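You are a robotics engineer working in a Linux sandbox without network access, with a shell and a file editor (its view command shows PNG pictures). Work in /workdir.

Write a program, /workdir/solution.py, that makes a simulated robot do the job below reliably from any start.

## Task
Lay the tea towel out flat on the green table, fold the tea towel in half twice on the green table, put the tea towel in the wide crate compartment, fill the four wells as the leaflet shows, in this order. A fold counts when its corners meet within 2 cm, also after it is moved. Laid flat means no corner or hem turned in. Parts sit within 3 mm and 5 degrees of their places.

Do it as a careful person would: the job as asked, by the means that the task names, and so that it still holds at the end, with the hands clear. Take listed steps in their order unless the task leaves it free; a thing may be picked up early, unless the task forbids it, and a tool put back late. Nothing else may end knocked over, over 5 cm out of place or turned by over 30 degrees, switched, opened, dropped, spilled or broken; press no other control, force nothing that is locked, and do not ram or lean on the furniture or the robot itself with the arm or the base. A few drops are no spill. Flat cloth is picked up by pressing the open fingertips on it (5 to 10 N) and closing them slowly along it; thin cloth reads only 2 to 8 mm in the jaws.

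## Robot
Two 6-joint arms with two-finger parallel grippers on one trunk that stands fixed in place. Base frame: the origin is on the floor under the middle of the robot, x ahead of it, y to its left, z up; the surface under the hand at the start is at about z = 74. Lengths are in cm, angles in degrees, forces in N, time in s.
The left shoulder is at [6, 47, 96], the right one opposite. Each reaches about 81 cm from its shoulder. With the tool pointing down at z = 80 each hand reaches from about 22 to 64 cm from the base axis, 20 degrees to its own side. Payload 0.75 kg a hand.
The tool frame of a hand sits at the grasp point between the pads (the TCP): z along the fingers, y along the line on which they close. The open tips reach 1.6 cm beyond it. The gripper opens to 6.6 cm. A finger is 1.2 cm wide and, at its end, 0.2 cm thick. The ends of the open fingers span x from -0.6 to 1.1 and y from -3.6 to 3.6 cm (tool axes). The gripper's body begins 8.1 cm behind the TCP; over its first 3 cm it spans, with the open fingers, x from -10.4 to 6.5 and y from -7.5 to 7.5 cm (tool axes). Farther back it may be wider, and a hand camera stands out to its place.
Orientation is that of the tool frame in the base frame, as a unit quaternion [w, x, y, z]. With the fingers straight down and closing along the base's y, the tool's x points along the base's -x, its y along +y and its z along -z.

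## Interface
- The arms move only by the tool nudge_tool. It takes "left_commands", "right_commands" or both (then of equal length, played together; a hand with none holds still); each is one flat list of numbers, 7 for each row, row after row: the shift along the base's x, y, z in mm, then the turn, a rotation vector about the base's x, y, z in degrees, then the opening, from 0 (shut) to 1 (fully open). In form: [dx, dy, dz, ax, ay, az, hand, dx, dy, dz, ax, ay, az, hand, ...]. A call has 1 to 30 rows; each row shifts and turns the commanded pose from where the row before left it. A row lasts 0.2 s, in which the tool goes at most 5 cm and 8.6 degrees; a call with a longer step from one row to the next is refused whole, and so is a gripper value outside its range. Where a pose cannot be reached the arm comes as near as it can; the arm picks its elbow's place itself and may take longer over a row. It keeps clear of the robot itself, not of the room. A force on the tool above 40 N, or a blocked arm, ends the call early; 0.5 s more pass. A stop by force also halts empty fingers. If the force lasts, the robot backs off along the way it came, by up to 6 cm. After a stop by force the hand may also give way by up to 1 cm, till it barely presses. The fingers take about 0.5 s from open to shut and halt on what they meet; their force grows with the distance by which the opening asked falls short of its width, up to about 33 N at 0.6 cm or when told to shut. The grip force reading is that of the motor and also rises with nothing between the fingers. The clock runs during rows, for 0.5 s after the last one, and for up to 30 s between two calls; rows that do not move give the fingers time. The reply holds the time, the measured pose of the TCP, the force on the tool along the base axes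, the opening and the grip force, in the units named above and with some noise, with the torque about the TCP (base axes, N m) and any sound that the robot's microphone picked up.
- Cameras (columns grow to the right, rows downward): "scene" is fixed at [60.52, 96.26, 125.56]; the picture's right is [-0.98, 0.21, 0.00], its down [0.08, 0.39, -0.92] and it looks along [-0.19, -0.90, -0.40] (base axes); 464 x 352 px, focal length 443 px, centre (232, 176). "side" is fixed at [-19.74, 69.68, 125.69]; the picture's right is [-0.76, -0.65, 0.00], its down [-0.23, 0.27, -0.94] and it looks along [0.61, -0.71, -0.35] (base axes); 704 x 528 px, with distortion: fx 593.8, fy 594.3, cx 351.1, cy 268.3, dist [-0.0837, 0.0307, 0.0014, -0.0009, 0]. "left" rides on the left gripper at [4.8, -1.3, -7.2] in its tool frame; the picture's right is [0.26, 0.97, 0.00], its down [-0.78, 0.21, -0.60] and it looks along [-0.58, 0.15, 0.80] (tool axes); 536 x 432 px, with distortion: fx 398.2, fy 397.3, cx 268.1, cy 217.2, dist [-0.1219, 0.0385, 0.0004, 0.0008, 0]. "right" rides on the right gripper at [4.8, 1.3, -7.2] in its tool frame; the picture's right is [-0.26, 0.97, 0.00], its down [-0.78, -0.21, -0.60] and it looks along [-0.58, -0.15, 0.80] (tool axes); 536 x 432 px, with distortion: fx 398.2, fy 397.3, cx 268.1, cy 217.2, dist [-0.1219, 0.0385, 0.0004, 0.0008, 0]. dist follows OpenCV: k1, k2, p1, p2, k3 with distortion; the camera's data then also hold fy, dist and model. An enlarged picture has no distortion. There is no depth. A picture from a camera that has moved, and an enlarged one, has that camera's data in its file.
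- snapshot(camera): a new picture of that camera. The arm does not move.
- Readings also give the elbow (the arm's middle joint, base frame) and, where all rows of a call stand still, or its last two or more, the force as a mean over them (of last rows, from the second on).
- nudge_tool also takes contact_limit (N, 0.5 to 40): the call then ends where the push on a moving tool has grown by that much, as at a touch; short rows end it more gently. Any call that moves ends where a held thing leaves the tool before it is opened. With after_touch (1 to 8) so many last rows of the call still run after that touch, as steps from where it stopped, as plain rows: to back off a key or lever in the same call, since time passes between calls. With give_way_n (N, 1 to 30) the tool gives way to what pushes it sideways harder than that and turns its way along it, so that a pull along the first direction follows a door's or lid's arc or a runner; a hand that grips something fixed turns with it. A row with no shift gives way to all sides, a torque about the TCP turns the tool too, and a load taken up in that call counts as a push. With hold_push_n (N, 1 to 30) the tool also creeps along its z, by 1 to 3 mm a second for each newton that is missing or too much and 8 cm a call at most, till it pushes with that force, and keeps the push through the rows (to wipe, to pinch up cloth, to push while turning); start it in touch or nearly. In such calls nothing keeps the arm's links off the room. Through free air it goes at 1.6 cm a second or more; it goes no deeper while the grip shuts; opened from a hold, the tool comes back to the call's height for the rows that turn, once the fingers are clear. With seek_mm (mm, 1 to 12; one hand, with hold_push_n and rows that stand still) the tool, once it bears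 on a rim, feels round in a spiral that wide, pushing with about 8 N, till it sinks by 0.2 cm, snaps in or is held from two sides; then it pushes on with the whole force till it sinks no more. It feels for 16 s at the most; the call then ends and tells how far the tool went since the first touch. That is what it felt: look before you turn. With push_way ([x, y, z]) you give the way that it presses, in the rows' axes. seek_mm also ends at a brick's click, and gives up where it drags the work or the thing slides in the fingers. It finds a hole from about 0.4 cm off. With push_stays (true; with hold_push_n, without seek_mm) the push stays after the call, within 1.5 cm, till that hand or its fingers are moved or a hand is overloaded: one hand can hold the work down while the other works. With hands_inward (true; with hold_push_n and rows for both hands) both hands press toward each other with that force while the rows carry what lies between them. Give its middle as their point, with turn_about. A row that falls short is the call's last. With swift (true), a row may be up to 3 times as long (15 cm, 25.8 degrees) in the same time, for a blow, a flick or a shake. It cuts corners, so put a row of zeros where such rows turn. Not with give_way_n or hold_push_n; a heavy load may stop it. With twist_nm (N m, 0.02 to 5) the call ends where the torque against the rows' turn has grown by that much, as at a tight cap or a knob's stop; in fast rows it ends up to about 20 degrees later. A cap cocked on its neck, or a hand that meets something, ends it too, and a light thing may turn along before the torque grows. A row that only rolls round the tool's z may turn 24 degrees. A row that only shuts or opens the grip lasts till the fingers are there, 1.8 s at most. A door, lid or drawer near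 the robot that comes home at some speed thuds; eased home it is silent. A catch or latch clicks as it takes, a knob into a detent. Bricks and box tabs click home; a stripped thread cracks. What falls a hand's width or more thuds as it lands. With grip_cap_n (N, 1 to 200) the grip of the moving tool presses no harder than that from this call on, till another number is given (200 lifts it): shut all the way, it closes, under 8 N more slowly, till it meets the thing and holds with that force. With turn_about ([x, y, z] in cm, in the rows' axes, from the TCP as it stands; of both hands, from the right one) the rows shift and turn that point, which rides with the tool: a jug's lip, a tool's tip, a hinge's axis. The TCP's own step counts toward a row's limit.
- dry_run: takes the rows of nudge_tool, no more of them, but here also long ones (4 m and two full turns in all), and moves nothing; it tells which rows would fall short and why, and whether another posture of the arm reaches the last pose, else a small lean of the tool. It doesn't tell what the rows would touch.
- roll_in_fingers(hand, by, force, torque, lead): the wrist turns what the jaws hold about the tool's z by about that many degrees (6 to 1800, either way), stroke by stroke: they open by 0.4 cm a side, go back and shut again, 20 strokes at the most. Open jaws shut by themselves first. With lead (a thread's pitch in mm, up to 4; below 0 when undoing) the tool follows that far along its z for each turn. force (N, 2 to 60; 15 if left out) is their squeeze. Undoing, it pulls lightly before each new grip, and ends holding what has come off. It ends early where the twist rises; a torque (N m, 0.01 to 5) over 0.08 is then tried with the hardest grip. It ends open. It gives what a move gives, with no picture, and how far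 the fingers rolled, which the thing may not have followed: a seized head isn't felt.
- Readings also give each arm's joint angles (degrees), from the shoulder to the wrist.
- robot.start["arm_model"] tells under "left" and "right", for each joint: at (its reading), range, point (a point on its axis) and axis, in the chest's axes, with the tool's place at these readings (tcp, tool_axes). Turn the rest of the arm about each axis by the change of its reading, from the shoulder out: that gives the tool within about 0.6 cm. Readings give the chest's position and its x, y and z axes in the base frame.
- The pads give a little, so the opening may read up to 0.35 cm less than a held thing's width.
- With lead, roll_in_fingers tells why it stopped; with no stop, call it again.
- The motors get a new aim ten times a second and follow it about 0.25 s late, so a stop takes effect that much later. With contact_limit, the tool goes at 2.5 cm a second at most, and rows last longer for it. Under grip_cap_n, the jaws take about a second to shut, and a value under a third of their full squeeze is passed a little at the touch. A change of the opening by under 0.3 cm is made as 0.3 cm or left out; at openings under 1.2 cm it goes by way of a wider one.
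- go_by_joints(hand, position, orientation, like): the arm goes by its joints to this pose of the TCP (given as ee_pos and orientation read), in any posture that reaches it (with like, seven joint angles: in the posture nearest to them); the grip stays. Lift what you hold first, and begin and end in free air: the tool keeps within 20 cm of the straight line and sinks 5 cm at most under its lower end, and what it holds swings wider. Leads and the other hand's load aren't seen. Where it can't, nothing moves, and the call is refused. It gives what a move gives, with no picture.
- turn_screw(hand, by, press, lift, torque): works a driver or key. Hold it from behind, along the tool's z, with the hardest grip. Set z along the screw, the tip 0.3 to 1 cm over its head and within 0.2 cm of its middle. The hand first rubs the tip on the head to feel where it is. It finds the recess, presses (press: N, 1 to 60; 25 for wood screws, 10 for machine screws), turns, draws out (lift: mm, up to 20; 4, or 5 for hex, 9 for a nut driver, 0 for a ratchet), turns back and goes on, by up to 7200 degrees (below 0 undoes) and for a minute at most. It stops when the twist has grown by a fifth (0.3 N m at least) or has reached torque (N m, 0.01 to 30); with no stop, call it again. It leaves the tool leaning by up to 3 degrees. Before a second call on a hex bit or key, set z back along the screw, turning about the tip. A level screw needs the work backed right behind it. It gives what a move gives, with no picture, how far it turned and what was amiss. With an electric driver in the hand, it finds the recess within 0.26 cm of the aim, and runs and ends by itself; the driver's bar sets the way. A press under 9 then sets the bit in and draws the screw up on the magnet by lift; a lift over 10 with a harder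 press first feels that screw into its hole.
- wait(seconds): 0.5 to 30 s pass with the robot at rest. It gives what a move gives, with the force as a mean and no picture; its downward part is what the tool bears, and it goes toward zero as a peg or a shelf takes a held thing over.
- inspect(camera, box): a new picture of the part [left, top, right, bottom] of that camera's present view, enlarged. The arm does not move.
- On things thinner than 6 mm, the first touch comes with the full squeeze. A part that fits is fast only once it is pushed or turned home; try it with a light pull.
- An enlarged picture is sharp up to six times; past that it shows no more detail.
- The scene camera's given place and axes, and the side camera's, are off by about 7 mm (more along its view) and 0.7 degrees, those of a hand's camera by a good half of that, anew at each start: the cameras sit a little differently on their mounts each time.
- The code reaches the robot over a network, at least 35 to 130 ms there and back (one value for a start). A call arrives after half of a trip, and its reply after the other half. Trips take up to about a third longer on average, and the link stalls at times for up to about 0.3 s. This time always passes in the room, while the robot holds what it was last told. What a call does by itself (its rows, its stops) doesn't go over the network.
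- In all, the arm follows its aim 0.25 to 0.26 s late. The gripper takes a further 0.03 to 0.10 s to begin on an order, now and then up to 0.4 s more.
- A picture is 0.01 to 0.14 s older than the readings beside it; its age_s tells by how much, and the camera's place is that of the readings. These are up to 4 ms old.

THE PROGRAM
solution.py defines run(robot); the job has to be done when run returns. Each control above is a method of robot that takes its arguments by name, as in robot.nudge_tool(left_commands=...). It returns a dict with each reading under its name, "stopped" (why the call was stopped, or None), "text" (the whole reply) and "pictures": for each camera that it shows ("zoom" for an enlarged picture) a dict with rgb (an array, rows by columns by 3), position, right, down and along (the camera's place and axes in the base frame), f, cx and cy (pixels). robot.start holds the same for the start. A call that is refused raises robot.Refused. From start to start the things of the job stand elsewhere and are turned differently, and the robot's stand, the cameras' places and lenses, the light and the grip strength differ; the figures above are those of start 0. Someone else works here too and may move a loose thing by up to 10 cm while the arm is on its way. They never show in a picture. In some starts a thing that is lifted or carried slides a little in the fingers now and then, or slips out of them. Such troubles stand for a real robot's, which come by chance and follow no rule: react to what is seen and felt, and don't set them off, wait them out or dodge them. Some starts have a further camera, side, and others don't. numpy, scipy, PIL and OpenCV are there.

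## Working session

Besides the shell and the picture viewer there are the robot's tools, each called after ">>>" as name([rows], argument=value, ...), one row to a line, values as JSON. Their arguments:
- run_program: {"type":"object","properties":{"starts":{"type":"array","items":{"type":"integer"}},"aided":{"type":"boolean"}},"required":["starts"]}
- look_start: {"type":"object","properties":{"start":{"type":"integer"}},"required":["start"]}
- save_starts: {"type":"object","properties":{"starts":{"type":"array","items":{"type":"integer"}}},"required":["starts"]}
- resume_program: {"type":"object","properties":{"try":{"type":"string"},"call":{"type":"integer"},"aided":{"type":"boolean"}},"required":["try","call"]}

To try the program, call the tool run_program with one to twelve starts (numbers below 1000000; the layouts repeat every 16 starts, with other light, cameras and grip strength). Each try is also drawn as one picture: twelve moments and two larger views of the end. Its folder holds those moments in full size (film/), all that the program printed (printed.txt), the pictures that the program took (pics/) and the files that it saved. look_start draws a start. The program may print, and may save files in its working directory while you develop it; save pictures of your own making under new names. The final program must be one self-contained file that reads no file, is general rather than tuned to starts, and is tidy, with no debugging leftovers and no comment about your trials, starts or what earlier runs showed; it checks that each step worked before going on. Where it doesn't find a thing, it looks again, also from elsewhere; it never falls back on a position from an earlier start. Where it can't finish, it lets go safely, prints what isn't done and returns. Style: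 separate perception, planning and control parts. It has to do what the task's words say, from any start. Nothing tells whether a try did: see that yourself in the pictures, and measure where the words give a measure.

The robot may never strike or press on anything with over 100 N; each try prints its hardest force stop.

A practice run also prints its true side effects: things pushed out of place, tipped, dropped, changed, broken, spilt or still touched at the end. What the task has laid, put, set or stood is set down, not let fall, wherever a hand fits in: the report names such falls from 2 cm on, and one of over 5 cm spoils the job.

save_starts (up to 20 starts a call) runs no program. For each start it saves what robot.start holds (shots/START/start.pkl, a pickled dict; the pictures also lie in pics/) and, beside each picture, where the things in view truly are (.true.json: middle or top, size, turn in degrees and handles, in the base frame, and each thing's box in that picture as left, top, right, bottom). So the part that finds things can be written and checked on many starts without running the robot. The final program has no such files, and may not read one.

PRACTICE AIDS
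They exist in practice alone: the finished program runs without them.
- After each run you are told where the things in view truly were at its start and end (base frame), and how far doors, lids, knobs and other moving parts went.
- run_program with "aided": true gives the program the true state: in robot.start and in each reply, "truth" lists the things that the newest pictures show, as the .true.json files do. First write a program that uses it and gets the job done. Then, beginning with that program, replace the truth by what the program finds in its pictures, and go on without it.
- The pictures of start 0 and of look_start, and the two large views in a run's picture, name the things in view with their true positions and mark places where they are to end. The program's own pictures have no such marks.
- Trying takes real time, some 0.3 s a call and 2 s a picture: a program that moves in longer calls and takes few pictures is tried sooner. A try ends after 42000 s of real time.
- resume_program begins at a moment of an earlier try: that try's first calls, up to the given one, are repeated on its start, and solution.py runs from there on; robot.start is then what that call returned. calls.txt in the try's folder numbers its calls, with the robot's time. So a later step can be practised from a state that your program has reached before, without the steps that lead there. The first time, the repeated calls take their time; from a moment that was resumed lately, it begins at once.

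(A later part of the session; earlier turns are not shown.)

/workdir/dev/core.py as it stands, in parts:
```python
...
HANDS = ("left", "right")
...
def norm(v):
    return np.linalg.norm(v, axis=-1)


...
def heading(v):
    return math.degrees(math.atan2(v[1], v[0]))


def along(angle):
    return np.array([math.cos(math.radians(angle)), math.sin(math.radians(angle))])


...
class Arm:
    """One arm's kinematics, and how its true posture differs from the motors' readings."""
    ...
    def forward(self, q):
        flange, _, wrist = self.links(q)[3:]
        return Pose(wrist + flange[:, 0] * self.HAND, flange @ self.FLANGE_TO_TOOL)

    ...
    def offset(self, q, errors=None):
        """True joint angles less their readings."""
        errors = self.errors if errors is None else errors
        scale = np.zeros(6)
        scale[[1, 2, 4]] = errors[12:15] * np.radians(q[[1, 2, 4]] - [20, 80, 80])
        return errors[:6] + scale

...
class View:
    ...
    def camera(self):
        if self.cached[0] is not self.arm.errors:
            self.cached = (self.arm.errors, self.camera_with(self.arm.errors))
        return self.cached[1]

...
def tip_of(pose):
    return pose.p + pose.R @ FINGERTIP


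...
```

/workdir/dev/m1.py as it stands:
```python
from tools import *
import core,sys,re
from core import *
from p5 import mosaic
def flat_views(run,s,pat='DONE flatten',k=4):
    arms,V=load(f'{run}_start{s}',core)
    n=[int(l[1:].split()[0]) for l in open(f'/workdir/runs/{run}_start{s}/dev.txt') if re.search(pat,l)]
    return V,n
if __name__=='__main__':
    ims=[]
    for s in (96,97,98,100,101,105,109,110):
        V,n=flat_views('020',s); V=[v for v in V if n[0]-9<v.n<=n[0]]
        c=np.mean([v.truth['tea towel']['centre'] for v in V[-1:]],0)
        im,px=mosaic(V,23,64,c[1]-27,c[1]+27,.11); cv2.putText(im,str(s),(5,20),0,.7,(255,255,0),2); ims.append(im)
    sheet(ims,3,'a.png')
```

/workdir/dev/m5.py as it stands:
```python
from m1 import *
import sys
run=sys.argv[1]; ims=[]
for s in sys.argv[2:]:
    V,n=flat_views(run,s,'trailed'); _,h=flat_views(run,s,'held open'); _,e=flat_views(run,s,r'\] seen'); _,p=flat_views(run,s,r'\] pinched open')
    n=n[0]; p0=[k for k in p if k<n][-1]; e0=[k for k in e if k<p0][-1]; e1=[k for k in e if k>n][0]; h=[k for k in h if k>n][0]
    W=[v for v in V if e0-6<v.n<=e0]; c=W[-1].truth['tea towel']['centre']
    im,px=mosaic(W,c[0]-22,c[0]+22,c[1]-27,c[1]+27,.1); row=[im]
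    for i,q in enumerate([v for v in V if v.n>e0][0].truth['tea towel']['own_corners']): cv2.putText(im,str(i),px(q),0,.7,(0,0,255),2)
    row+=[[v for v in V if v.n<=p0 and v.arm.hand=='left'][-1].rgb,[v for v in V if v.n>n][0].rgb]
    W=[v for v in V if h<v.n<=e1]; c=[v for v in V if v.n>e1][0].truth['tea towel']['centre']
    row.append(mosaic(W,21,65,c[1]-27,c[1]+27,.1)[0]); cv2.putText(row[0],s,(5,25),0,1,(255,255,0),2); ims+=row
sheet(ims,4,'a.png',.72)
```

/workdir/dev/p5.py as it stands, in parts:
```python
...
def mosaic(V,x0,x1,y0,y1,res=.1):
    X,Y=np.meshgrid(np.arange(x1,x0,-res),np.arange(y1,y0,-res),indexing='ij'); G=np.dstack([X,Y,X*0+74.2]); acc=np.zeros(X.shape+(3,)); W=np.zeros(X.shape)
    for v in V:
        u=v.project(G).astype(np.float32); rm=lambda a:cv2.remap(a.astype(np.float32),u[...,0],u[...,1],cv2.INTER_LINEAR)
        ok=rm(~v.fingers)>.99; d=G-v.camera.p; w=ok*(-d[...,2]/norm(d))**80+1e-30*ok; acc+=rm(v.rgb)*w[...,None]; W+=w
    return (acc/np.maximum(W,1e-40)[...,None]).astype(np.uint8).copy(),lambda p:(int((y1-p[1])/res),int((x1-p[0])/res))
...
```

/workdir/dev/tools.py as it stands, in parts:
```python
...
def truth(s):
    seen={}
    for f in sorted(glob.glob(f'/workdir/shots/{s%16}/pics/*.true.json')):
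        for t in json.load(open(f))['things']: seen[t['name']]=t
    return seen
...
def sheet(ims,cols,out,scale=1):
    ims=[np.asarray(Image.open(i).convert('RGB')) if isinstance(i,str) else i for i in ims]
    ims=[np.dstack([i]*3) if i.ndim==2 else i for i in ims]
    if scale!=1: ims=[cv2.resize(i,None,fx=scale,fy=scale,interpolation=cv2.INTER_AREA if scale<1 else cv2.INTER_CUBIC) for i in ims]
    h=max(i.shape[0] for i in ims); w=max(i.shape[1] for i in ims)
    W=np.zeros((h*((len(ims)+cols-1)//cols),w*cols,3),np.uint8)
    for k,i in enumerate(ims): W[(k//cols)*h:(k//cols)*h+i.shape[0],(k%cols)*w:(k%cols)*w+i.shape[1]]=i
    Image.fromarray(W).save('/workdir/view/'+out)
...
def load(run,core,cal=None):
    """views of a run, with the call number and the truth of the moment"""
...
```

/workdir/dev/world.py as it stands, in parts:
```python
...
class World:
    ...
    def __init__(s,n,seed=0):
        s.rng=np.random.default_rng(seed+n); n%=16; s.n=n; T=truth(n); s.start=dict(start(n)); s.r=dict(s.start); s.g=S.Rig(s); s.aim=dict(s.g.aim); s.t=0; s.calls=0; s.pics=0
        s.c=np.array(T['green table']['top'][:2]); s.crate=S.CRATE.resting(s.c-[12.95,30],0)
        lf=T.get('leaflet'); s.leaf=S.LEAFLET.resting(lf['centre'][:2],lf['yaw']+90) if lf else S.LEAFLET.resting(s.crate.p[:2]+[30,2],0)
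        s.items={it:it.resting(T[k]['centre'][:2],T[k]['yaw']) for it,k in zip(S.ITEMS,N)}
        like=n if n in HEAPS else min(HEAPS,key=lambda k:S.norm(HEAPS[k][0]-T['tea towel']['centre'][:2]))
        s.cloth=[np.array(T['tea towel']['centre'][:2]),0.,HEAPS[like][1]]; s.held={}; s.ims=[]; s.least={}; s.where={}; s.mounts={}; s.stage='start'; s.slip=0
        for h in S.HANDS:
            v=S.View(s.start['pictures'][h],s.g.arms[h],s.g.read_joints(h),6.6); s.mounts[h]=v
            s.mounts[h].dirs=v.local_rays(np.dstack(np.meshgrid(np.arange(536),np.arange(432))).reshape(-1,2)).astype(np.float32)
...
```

View /workdir/view/a.png

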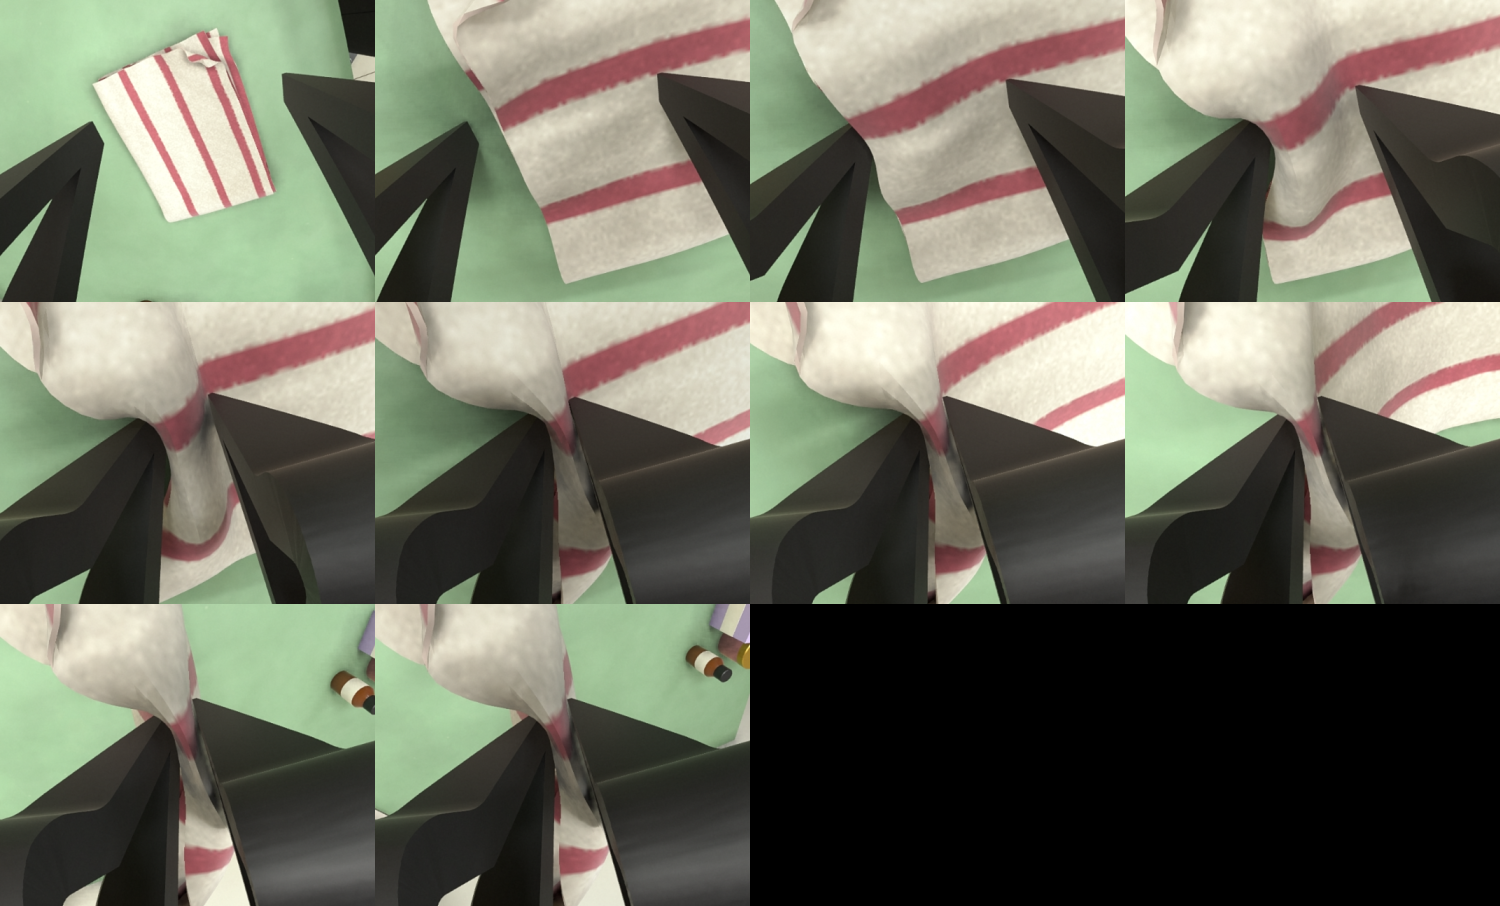

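```bash
cd /workdir/dev; python3 m5.py 020 97 102 104 96 98
```

```text
(no output)
```

View /workdir/view/a.png

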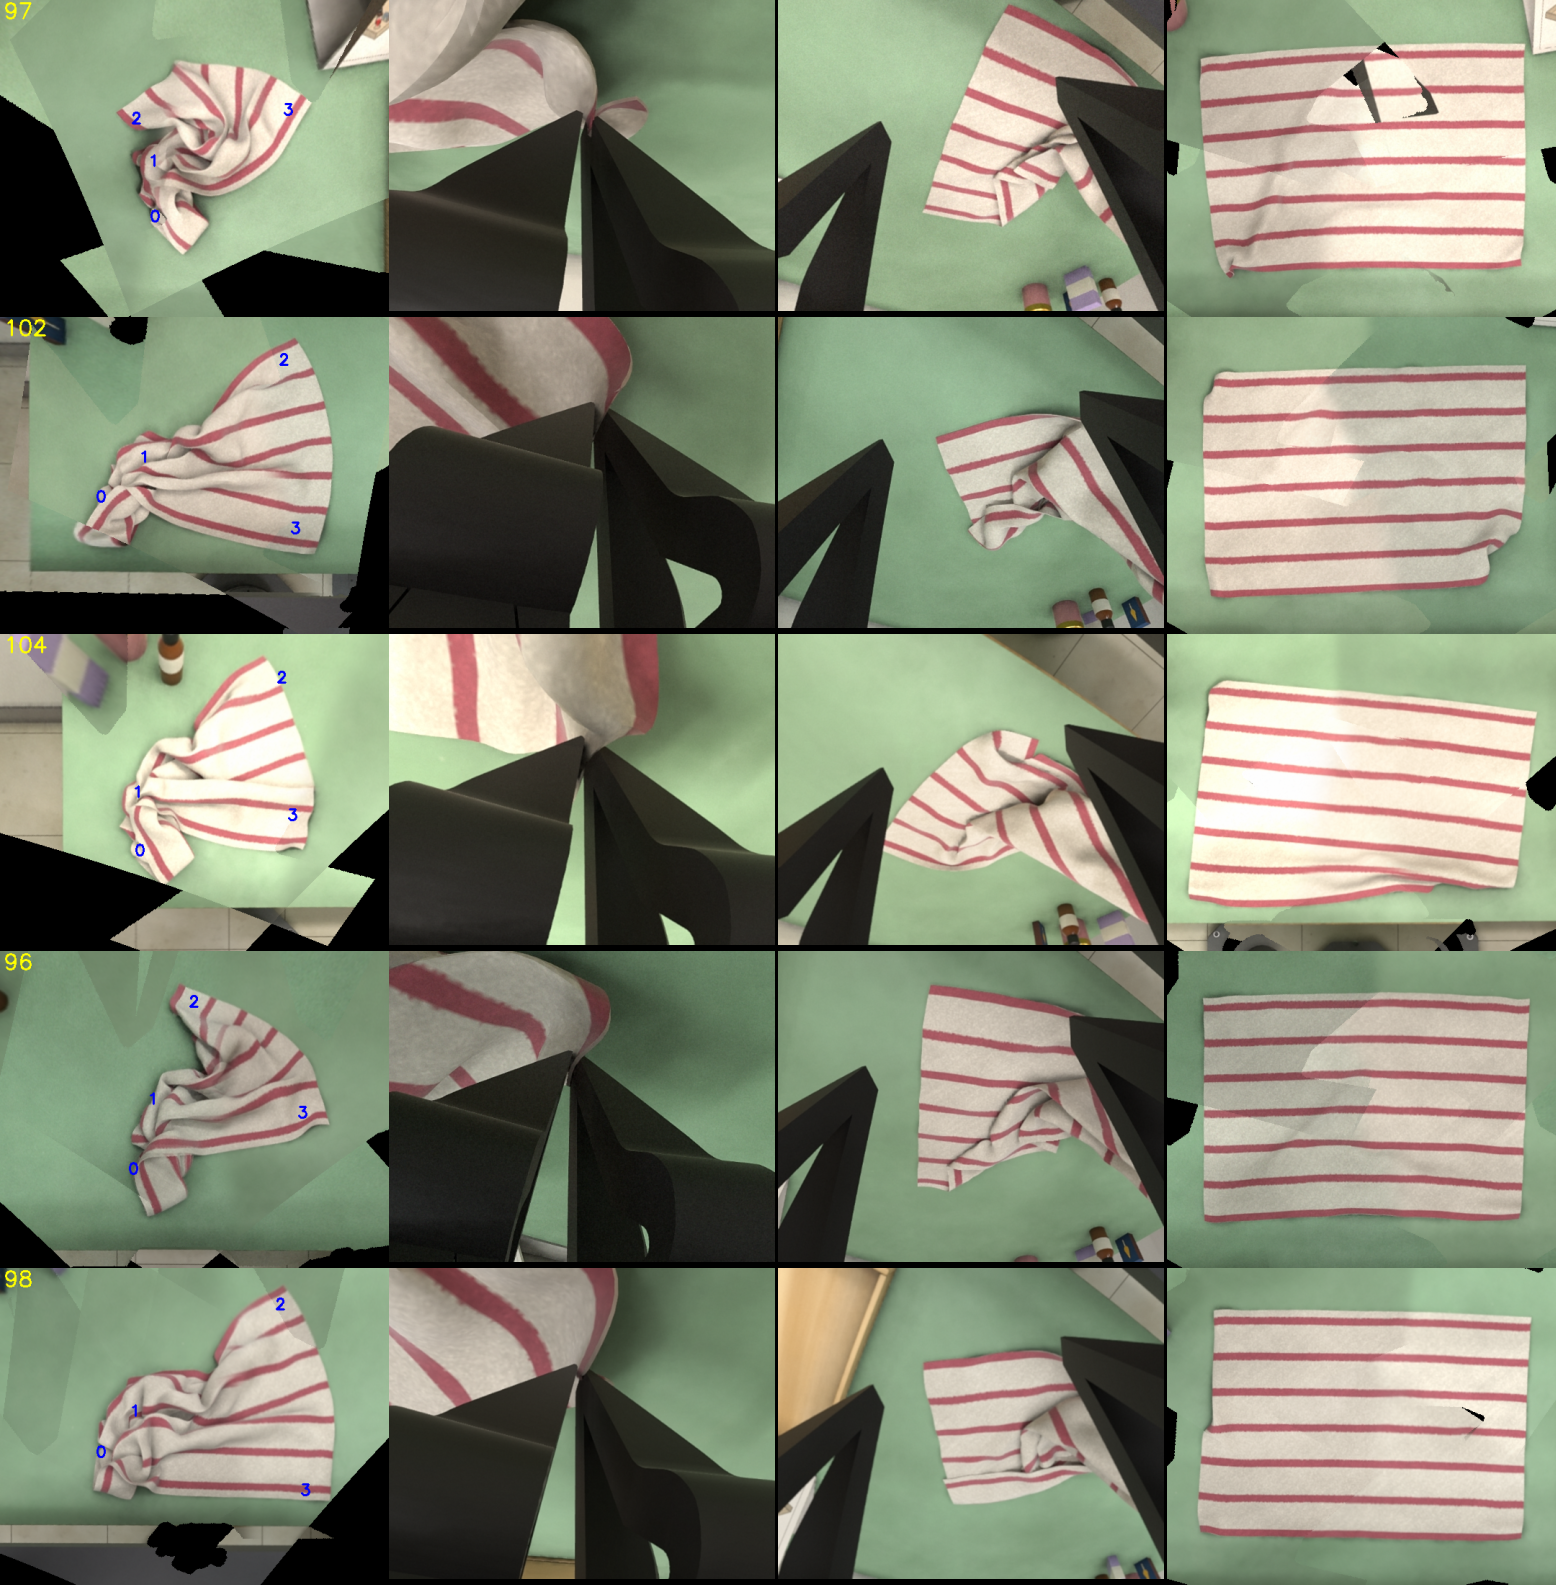

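```bash
cd /workdir/dev; cat > m6.py <<'E'
from m1 import *
import sys
ims=[]
for s in (96,98,100,102,104,109):
    V,e=flat_views('020',s,r'\] seen'); _,f=flat_views('020',s,'pinch missed'); f=f[0]
    L=open(f'/workdir/runs/020_start{s}/dev.txt').read().split('\n'); pl=[l for l in L if '] pinch [' in l][0]
    v=[float(x) for x in re.findall(r'-?\d+\.?\d*',pl.split('pinch')[1])]; spot=np.array(v[:2]); yaw=v[2]; print(s,v[:6],[l[:150] for l in L if 'pinched l' in l][0])
    e0=[k for k in e if k<f][-1]; e1=[k for k in e if k>f][0]
    for k in (e0,e1):
        W=[v for v in V if k-7<v.n<=k and v.opening>5]
        im,px=mosaic(W,spot[0]-8,spot[0]+8,spot[1]-8,spot[1]+8,.05); cv2.circle(im,px(spot),4,(0,0,255),2)
        for sg in (1,-1): cv2.circle(im,px(spot+along(yaw+90*sg)*4.8),4,(255,0,255),2)
        ims.append(im)
    ims.append(cv2.resize([v for v in V if e0<v.n<=f and v.arm.hand=='left'][0].rgb,(320,258)))
sheet([ims[j*3+i] for i in range(3) for j in range(6)],6,'a.png',.8)
E
python3 m6.py
```

```text
96 [53.8, 6.44, -55.0, 12.0, 2.62, 2.62] [106 144s 647r] pinched l tip [53.79  6.36 76.52] err [-0.18 -0.19 -0.3 ] op 0.0 F [ 1.  -0.9 -3.8]
98 [50.11, 8.68, -106.0, 12.0, 2.62, 2.62] [125 182s 679r] pinched l tip [50.47  8.79 76.9 ] err [0.17 0.16 0.08] op 0.0 F [ 8.5 -4.  -4. ]
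100 [50.71, 4.79, -79.0, 15.0, 2.4, 2.4] [110 151s 593r] pinched l tip [50.39  4.91 76.18] err [-0.52  0.08 -0.68] op 0.0 F [ 2.7 -2.6 -5.1]
102 [49.69, 9.34, -106.0, 6.0, 2.62, 2.62] [109 160s 645r] pinched l tip [49.98  8.97 76.91] err [ 0.1  -0.32  0.15] op 0.0 F [ 13.7 -10.1  -2.8]
104 [55.9, 13.3, -88.0, 18.0, 3.2, 2.58] [138 185s 731r] pinched l tip [56.09 13.08 77.03] err [-0.01 -0.24  0.14] op 0.0 F [ 8.8 -4.7 -4.6]
109 [56.6, 15.89, -71.0, 9.0, 2.62, 2.62] [149 188s 781r] pinched l tip [56.71 16.   76.28] err [-0.08  0.05 -0.52] op 0.0 F [ 0.9  0.1 -4.9]
```

View /workdir/view/a.png

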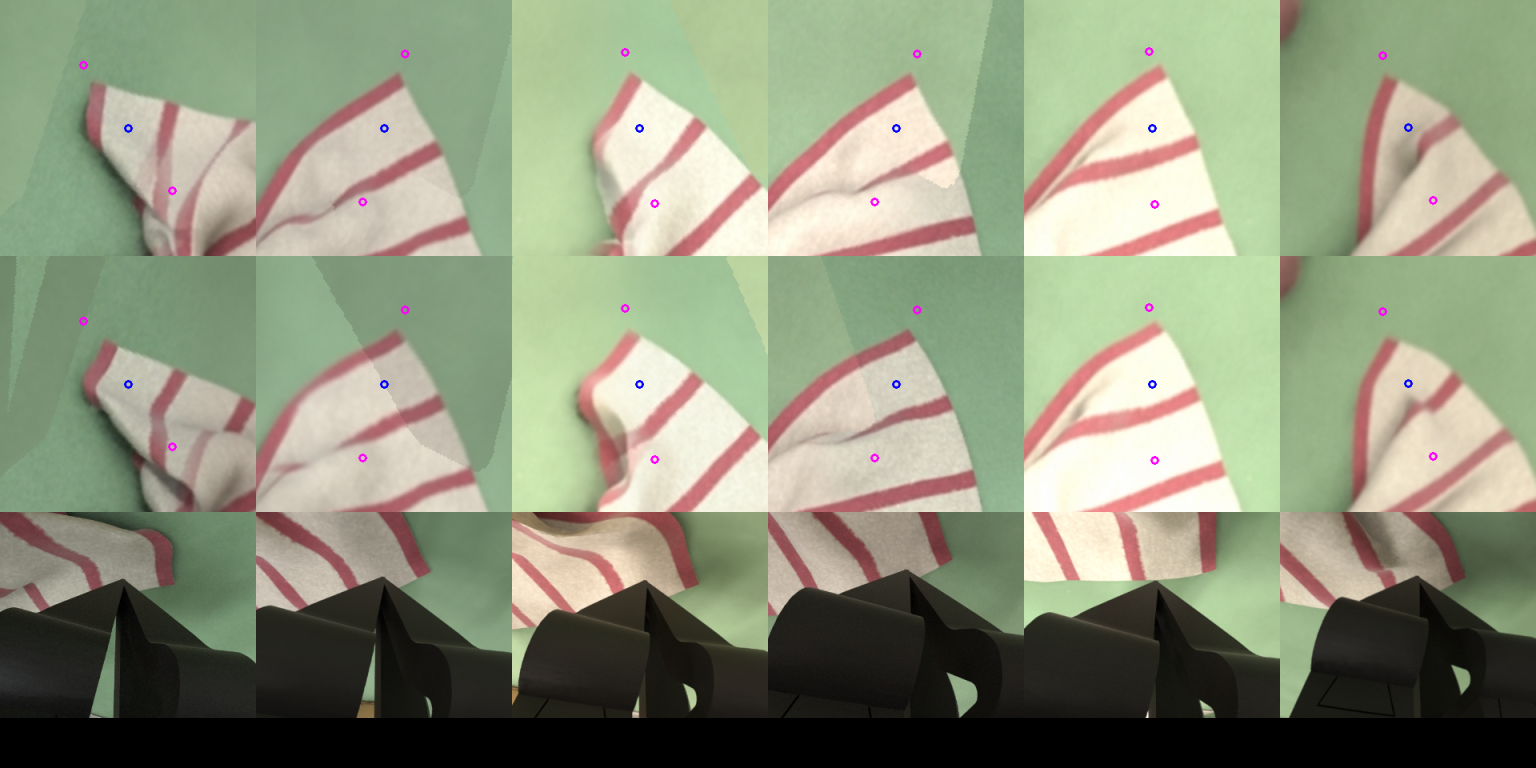

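```bash
cd /workdir/dev; cat > m7.py <<'E'
from m1 import *
rows=[]
for s in (96,97,98,100,101,102,104,105,106,109,110):
    L=pickle.load(open(f'/workdir/runs/020_start{s}/log.pkl','rb')); cal=pickle.load(open(f'/workdir/runs/020_start{s}/cal.pkl','rb'))
    arms={h:Arm(h,L[0][2]) for h in HANDS}
    for h in HANDS: arms[h].errors=cal[h]
    def tips(i,h):
        r=L[i][2]; q=np.array(r[h+'_joint angles'])[Arm.JOINTS]; P=arms[h].forward(q+arms[h].offset(q)); return tip_of(P),P.R,r[h+'_force'][2],r[h+'_opening']
    for l in open(f'/workdir/runs/020_start{s}/dev.txt'):
        m=re.match(r'\[(\d+) .*\] pinched (l|r) tip .* op ([\d.]+)',l)
        if m and len(rows)<400:
            n=int(m[1]); h='left' if m[2]=='l' else 'right'; a,b=tips(n-2,h),tips(n-1,h)
            rows.append((float(m[3])>.08,s,n,h[0],a[0],a[2],b[0][2],b[2],np.degrees(np.arcsin(a[1][2,1])),a[3],float(m[3])))
for r in sorted(rows,key=lambda r:r[0])[:34]: print(*r[1:4],r[4].round(2),'Fz %.1f | closed z %.2f Fz %.1f | roll %.1f w %.1f op %.2f'%r[5:])
E
python3 m7.py
```

```text
96 106 l [56.12  7.97 74.42] Fz 6.1 | closed z 74.39 Fz 2.4 | roll -0.0 w 5.1 op 0.00
98 125 l [52.73  8.07 74.21] Fz 5.0 | closed z 74.21 Fz 0.2 | roll 0.2 w 5.1 op 0.00
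100 110 l [53.21  5.31 74.39] Fz 5.9 | closed z 74.47 Fz 2.9 | roll -0.1 w 4.8 op 0.00
102 109 l [52.37  8.58 74.09] Fz 7.5 | closed z 74.16 Fz 1.9 | roll -0.1 w 5.1 op 0.00
104 138 l [58.42 13.51 74.1 ] Fz 2.3 | closed z 74.04 Fz 0.0 | roll -0.1 w 5.1 op 0.00
104 138 r [34.26  8.44 74.28] Fz 2.3 | closed z 74.21 Fz 5.4 | roll -0.5 w 5.1 op 0.00
105 209 l [43.07 20.36 74.3 ] Fz 2.6 | closed z 74.15 Fz 2.0 | roll 0.6 w 5.2 op 0.00
109 149 l [59.33 16.69 74.25] Fz 5.9 | closed z 74.25 Fz 2.1 | roll 0.5 w 5.1 op 0.00
96 106 r [ 39.63 -10.33  74.18] Fz 7.3 | closed z 74.18 Fz 8.9 | roll 0.3 w 5.1 op 0.29
96 126 l [55.7   7.36 74.42] Fz 5.4 | closed z 74.40 Fz 0.9 | roll 0.1 w 5.1 op 0.18
96 126 r [ 38.99 -10.72  74.24] Fz 8.7 | closed z 74.26 Fz 6.1 | roll 0.4 w 5.1 op 0.23
96 141 r [ 29.59 -12.72  74.21] Fz 10.7 | closed z 74.23 Fz 9.3 | roll -0.1 w 4.8 op 0.21
96 165 l [42.64 20.62 74.36] Fz 9.1 | closed z 74.36 Fz 1.1 | roll 0.1 w 5.2 op 1.01
96 165 r [ 42.61 -19.35  74.29] Fz 13.0 | closed z 74.25 Fz 9.2 | roll -0.4 w 5.2 op 0.21
96 227 r [41.53 -7.8  74.26] Fz 7.6 | closed z 74.30 Fz 5.3 | roll 4.0 w 5.7 op 0.78
97 95 l [51.36  1.42 74.02] Fz 5.6 | closed z 74.07 Fz 6.9 | roll 0.1 w 4.7 op 0.16
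97 95 r [ 53.14 -21.53  74.04] Fz 6.7 | closed z 74.01 Fz 2.8 | roll -0.2 w 4.8 op 0.21
97 111 r [23.69 -9.6  74.24] Fz 5.4 | closed z 74.27 Fz 5.6 | roll -0.2 w 4.8 op 0.21
97 134 l [55.66 18.36 73.65] Fz 4.1 | closed z 73.72 Fz 1.5 | roll -0.6 w 4.8 op 0.18
97 134 r [ 58.13 -22.36  74.06] Fz 6.3 | closed z 73.98 Fz 2.2 | roll -0.2 w 4.8 op 0.21
97 159 l [42.49 17.65 73.82] Fz 3.1 | closed z 73.82 Fz 8.8 | roll -0.3 w 5.2 op 0.23
97 159 r [ 42.22 -22.61  74.03] Fz 5.5 | closed z 74.03 Fz 9.2 | roll 0.1 w 5.2 op 0.21
97 222 r [41.28 -8.24 74.15] Fz 4.8 | closed z 74.21 Fz 6.0 | roll 3.7 w 5.7 op 0.97
98 125 r [26.55  2.94 74.26] Fz 7.0 | closed z 74.33 Fz 7.4 | roll -0.0 w 5.1 op 0.23
98 147 l [52.54  7.82 74.26] Fz 4.6 | closed z 74.20 Fz 2.1 | roll 0.1 w 5.1 op 0.16
98 147 r [26.25  3.19 74.26] Fz 6.8 | closed z 74.34 Fz 6.7 | roll -0.6 w 5.1 op 0.26
98 163 r [ 35.56 -11.29  74.19] Fz 8.2 | closed z 74.22 Fz 8.4 | roll -0.1 w 4.8 op 0.23
98 184 l [43.11 29.4  74.1 ] Fz 6.8 | closed z 74.10 Fz 10.6 | roll -0.2 w 5.2 op 0.23
98 184 r [42.48 -9.44 74.22] Fz 8.3 | closed z 74.22 Fz 6.4 | roll 0.0 w 5.2 op 0.23
100 110 r [36.83 -7.9  74.32] Fz 10.1 | closed z 74.29 Fz 8.0 | roll 0.2 w 4.8 op 0.22
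100 130 l [50.03  7.74 74.28] Fz 9.2 | closed z 74.31 Fz 6.8 | roll -0.2 w 5.1 op 1.10
100 130 r [35.56 -8.08 74.26] Fz 6.1 | closed z 74.25 Fz 8.8 | roll 0.5 w 5.1 op 0.18
100 146 r [25.11 -5.64 74.3 ] Fz 10.1 | closed z 74.35 Fz 8.0 | roll -0.5 w 4.8 op 0.22
100 173 l [41.81 23.83 74.17] Fz 9.9 | closed z 74.21 Fz 10.7 | roll -0.0 w 5.2 op 0.24
```

```bash
cd /workdir/dev; cat > m8.py <<'E'
from m1 import *
ims=[]
for s in range(16):
    T=truth(s); C=np.array(T['tea towel']['own_corners']); c0=T['green table']['top']
    d=lambda p,y:np.hypot(p[0]-6,p[1]-y)
    print(s,c0[:2],'c2',C[2],'L %.0f R %.0f'%(d(C[2],47),d(C[2],-47)),'c3',C[3],'L %.0f R %.0f'%(d(C[3],47),d(C[3],-47)),'hem %.0f'%heading(C[2]-C[3]))
    r=[f'{k}_start{n}' for k,n in (('020',96+s),('005',s)) if glob.glob(f'/workdir/runs/{k}_start{n}/log.pkl')]
    if r:
        arms,V=load(r[0],core); V=V[:20]; c=T['tea towel']['centre']; V=sorted(V,key=lambda v:norm(v.camera.p[:2]-c[:2]))[:6]
        im,px=mosaic(V,22,72,-27,31,.15); cv2.putText(im,str(s),(5,25),0,.8,(255,255,0),2)
        for i,q in enumerate(C): cv2.putText(im,str(i),px(q),0,.5,(0,0,255),2)
        for y,col in ((47,(255,0,255)),(-47,(0,255,255))): cv2.circle(im,px((6,y)),int(60/.15),col,1)
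        ims.append(im)
sheet(ims,4,'a.png')
E
python3 m8.py
```

```text
0 [54.9, -14.0] c2 [61.1  6.  74.1] L 69 R 76 c3 [ 52.5 -19.1  74.2] L 81 R 54 hem 71
1 [54.9, -19.0] c2 [51.6  3.2 74.1] L 63 R 68 c3 [ 53.2 -23.7  74.2] L 85 R 53 hem 93
2 [54.9, -4.0] c2 [56.4  0.1 76.7] L 69 R 69 c3 [ 33.  -10.7  74.3] L 64 R 45 hem 25
3 [55.0, -4.0] c2 [55.5 14.3 74.1] L 59 R 79 c3 [ 46.7 -12.   74.1] L 72 R 54 hem 71
4 [55.0, -14.0] c2 [60.6 -2.6 74.1] L 74 R 70 c3 [ 37.7 -12.9  74.1] L 68 R 47 hem 24
5 [54.9, -4.0] c2 [59.8 20.1 76.7] L 60 R 86 c3 [50.5 -5.8 74.1] L 69 R 61 hem 70
6 [55.0, -14.0] c2 [57.5 -8.8 74.1] L 76 R 64 c3 [ 32.8 -22.5  74.1] L 74 R 36 hem 29
7 [54.9, -14.0] c2 [59.   3.2 75.4] L 69 R 73 c3 [42.  -9.7 74.1] L 67 R 52 hem 37
8 [59.9, -19.0] c2 [61.2  1.7 76.7] L 71 R 74 c3 [ 50.5 -23.9  74.2] L 84 R 50 hem 67
9 [54.9, -14.0] c2 [59.8  1.9 74.1] L 70 R 73 c3 [ 38.5 -13.9  74.1] L 69 R 46 hem 37
10 [54.9, -14.0] c2 [62.9  4.  74.1] L 71 R 76 c3 [ 55.2 -19.   74.2] L 82 R 57 hem 71
11 [54.9, -14.0] c2 [61.6  2.  74.1] L 72 R 74 c3 [ 45.6 -18.2  74.2] L 76 R 49 hem 52
12 [55.0, -14.0] c2 [58.3  9.3 77.7] L 64 R 77 c3 [ 50.7 -13.8  74.1] L 75 R 56 hem 72
13 [59.9, -19.0] c2 [63.3 -6.8 74.2] L 79 R 70 c3 [ 51.3 -31.2  74.2] L 90 R 48 hem 64
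14 [55.0, -24.0] c2 [ 59.2 -13.   76.9] L 80 R 63 c3 [ 40.  -28.4  74.2] L 83 R 39 hem 39
15 [54.9, -14.0] c2 [57.9  8.6 76.3] L 65 R 76 c3 [ 47.9 -17.4  74.1] L 77 R 51 hem 69
```

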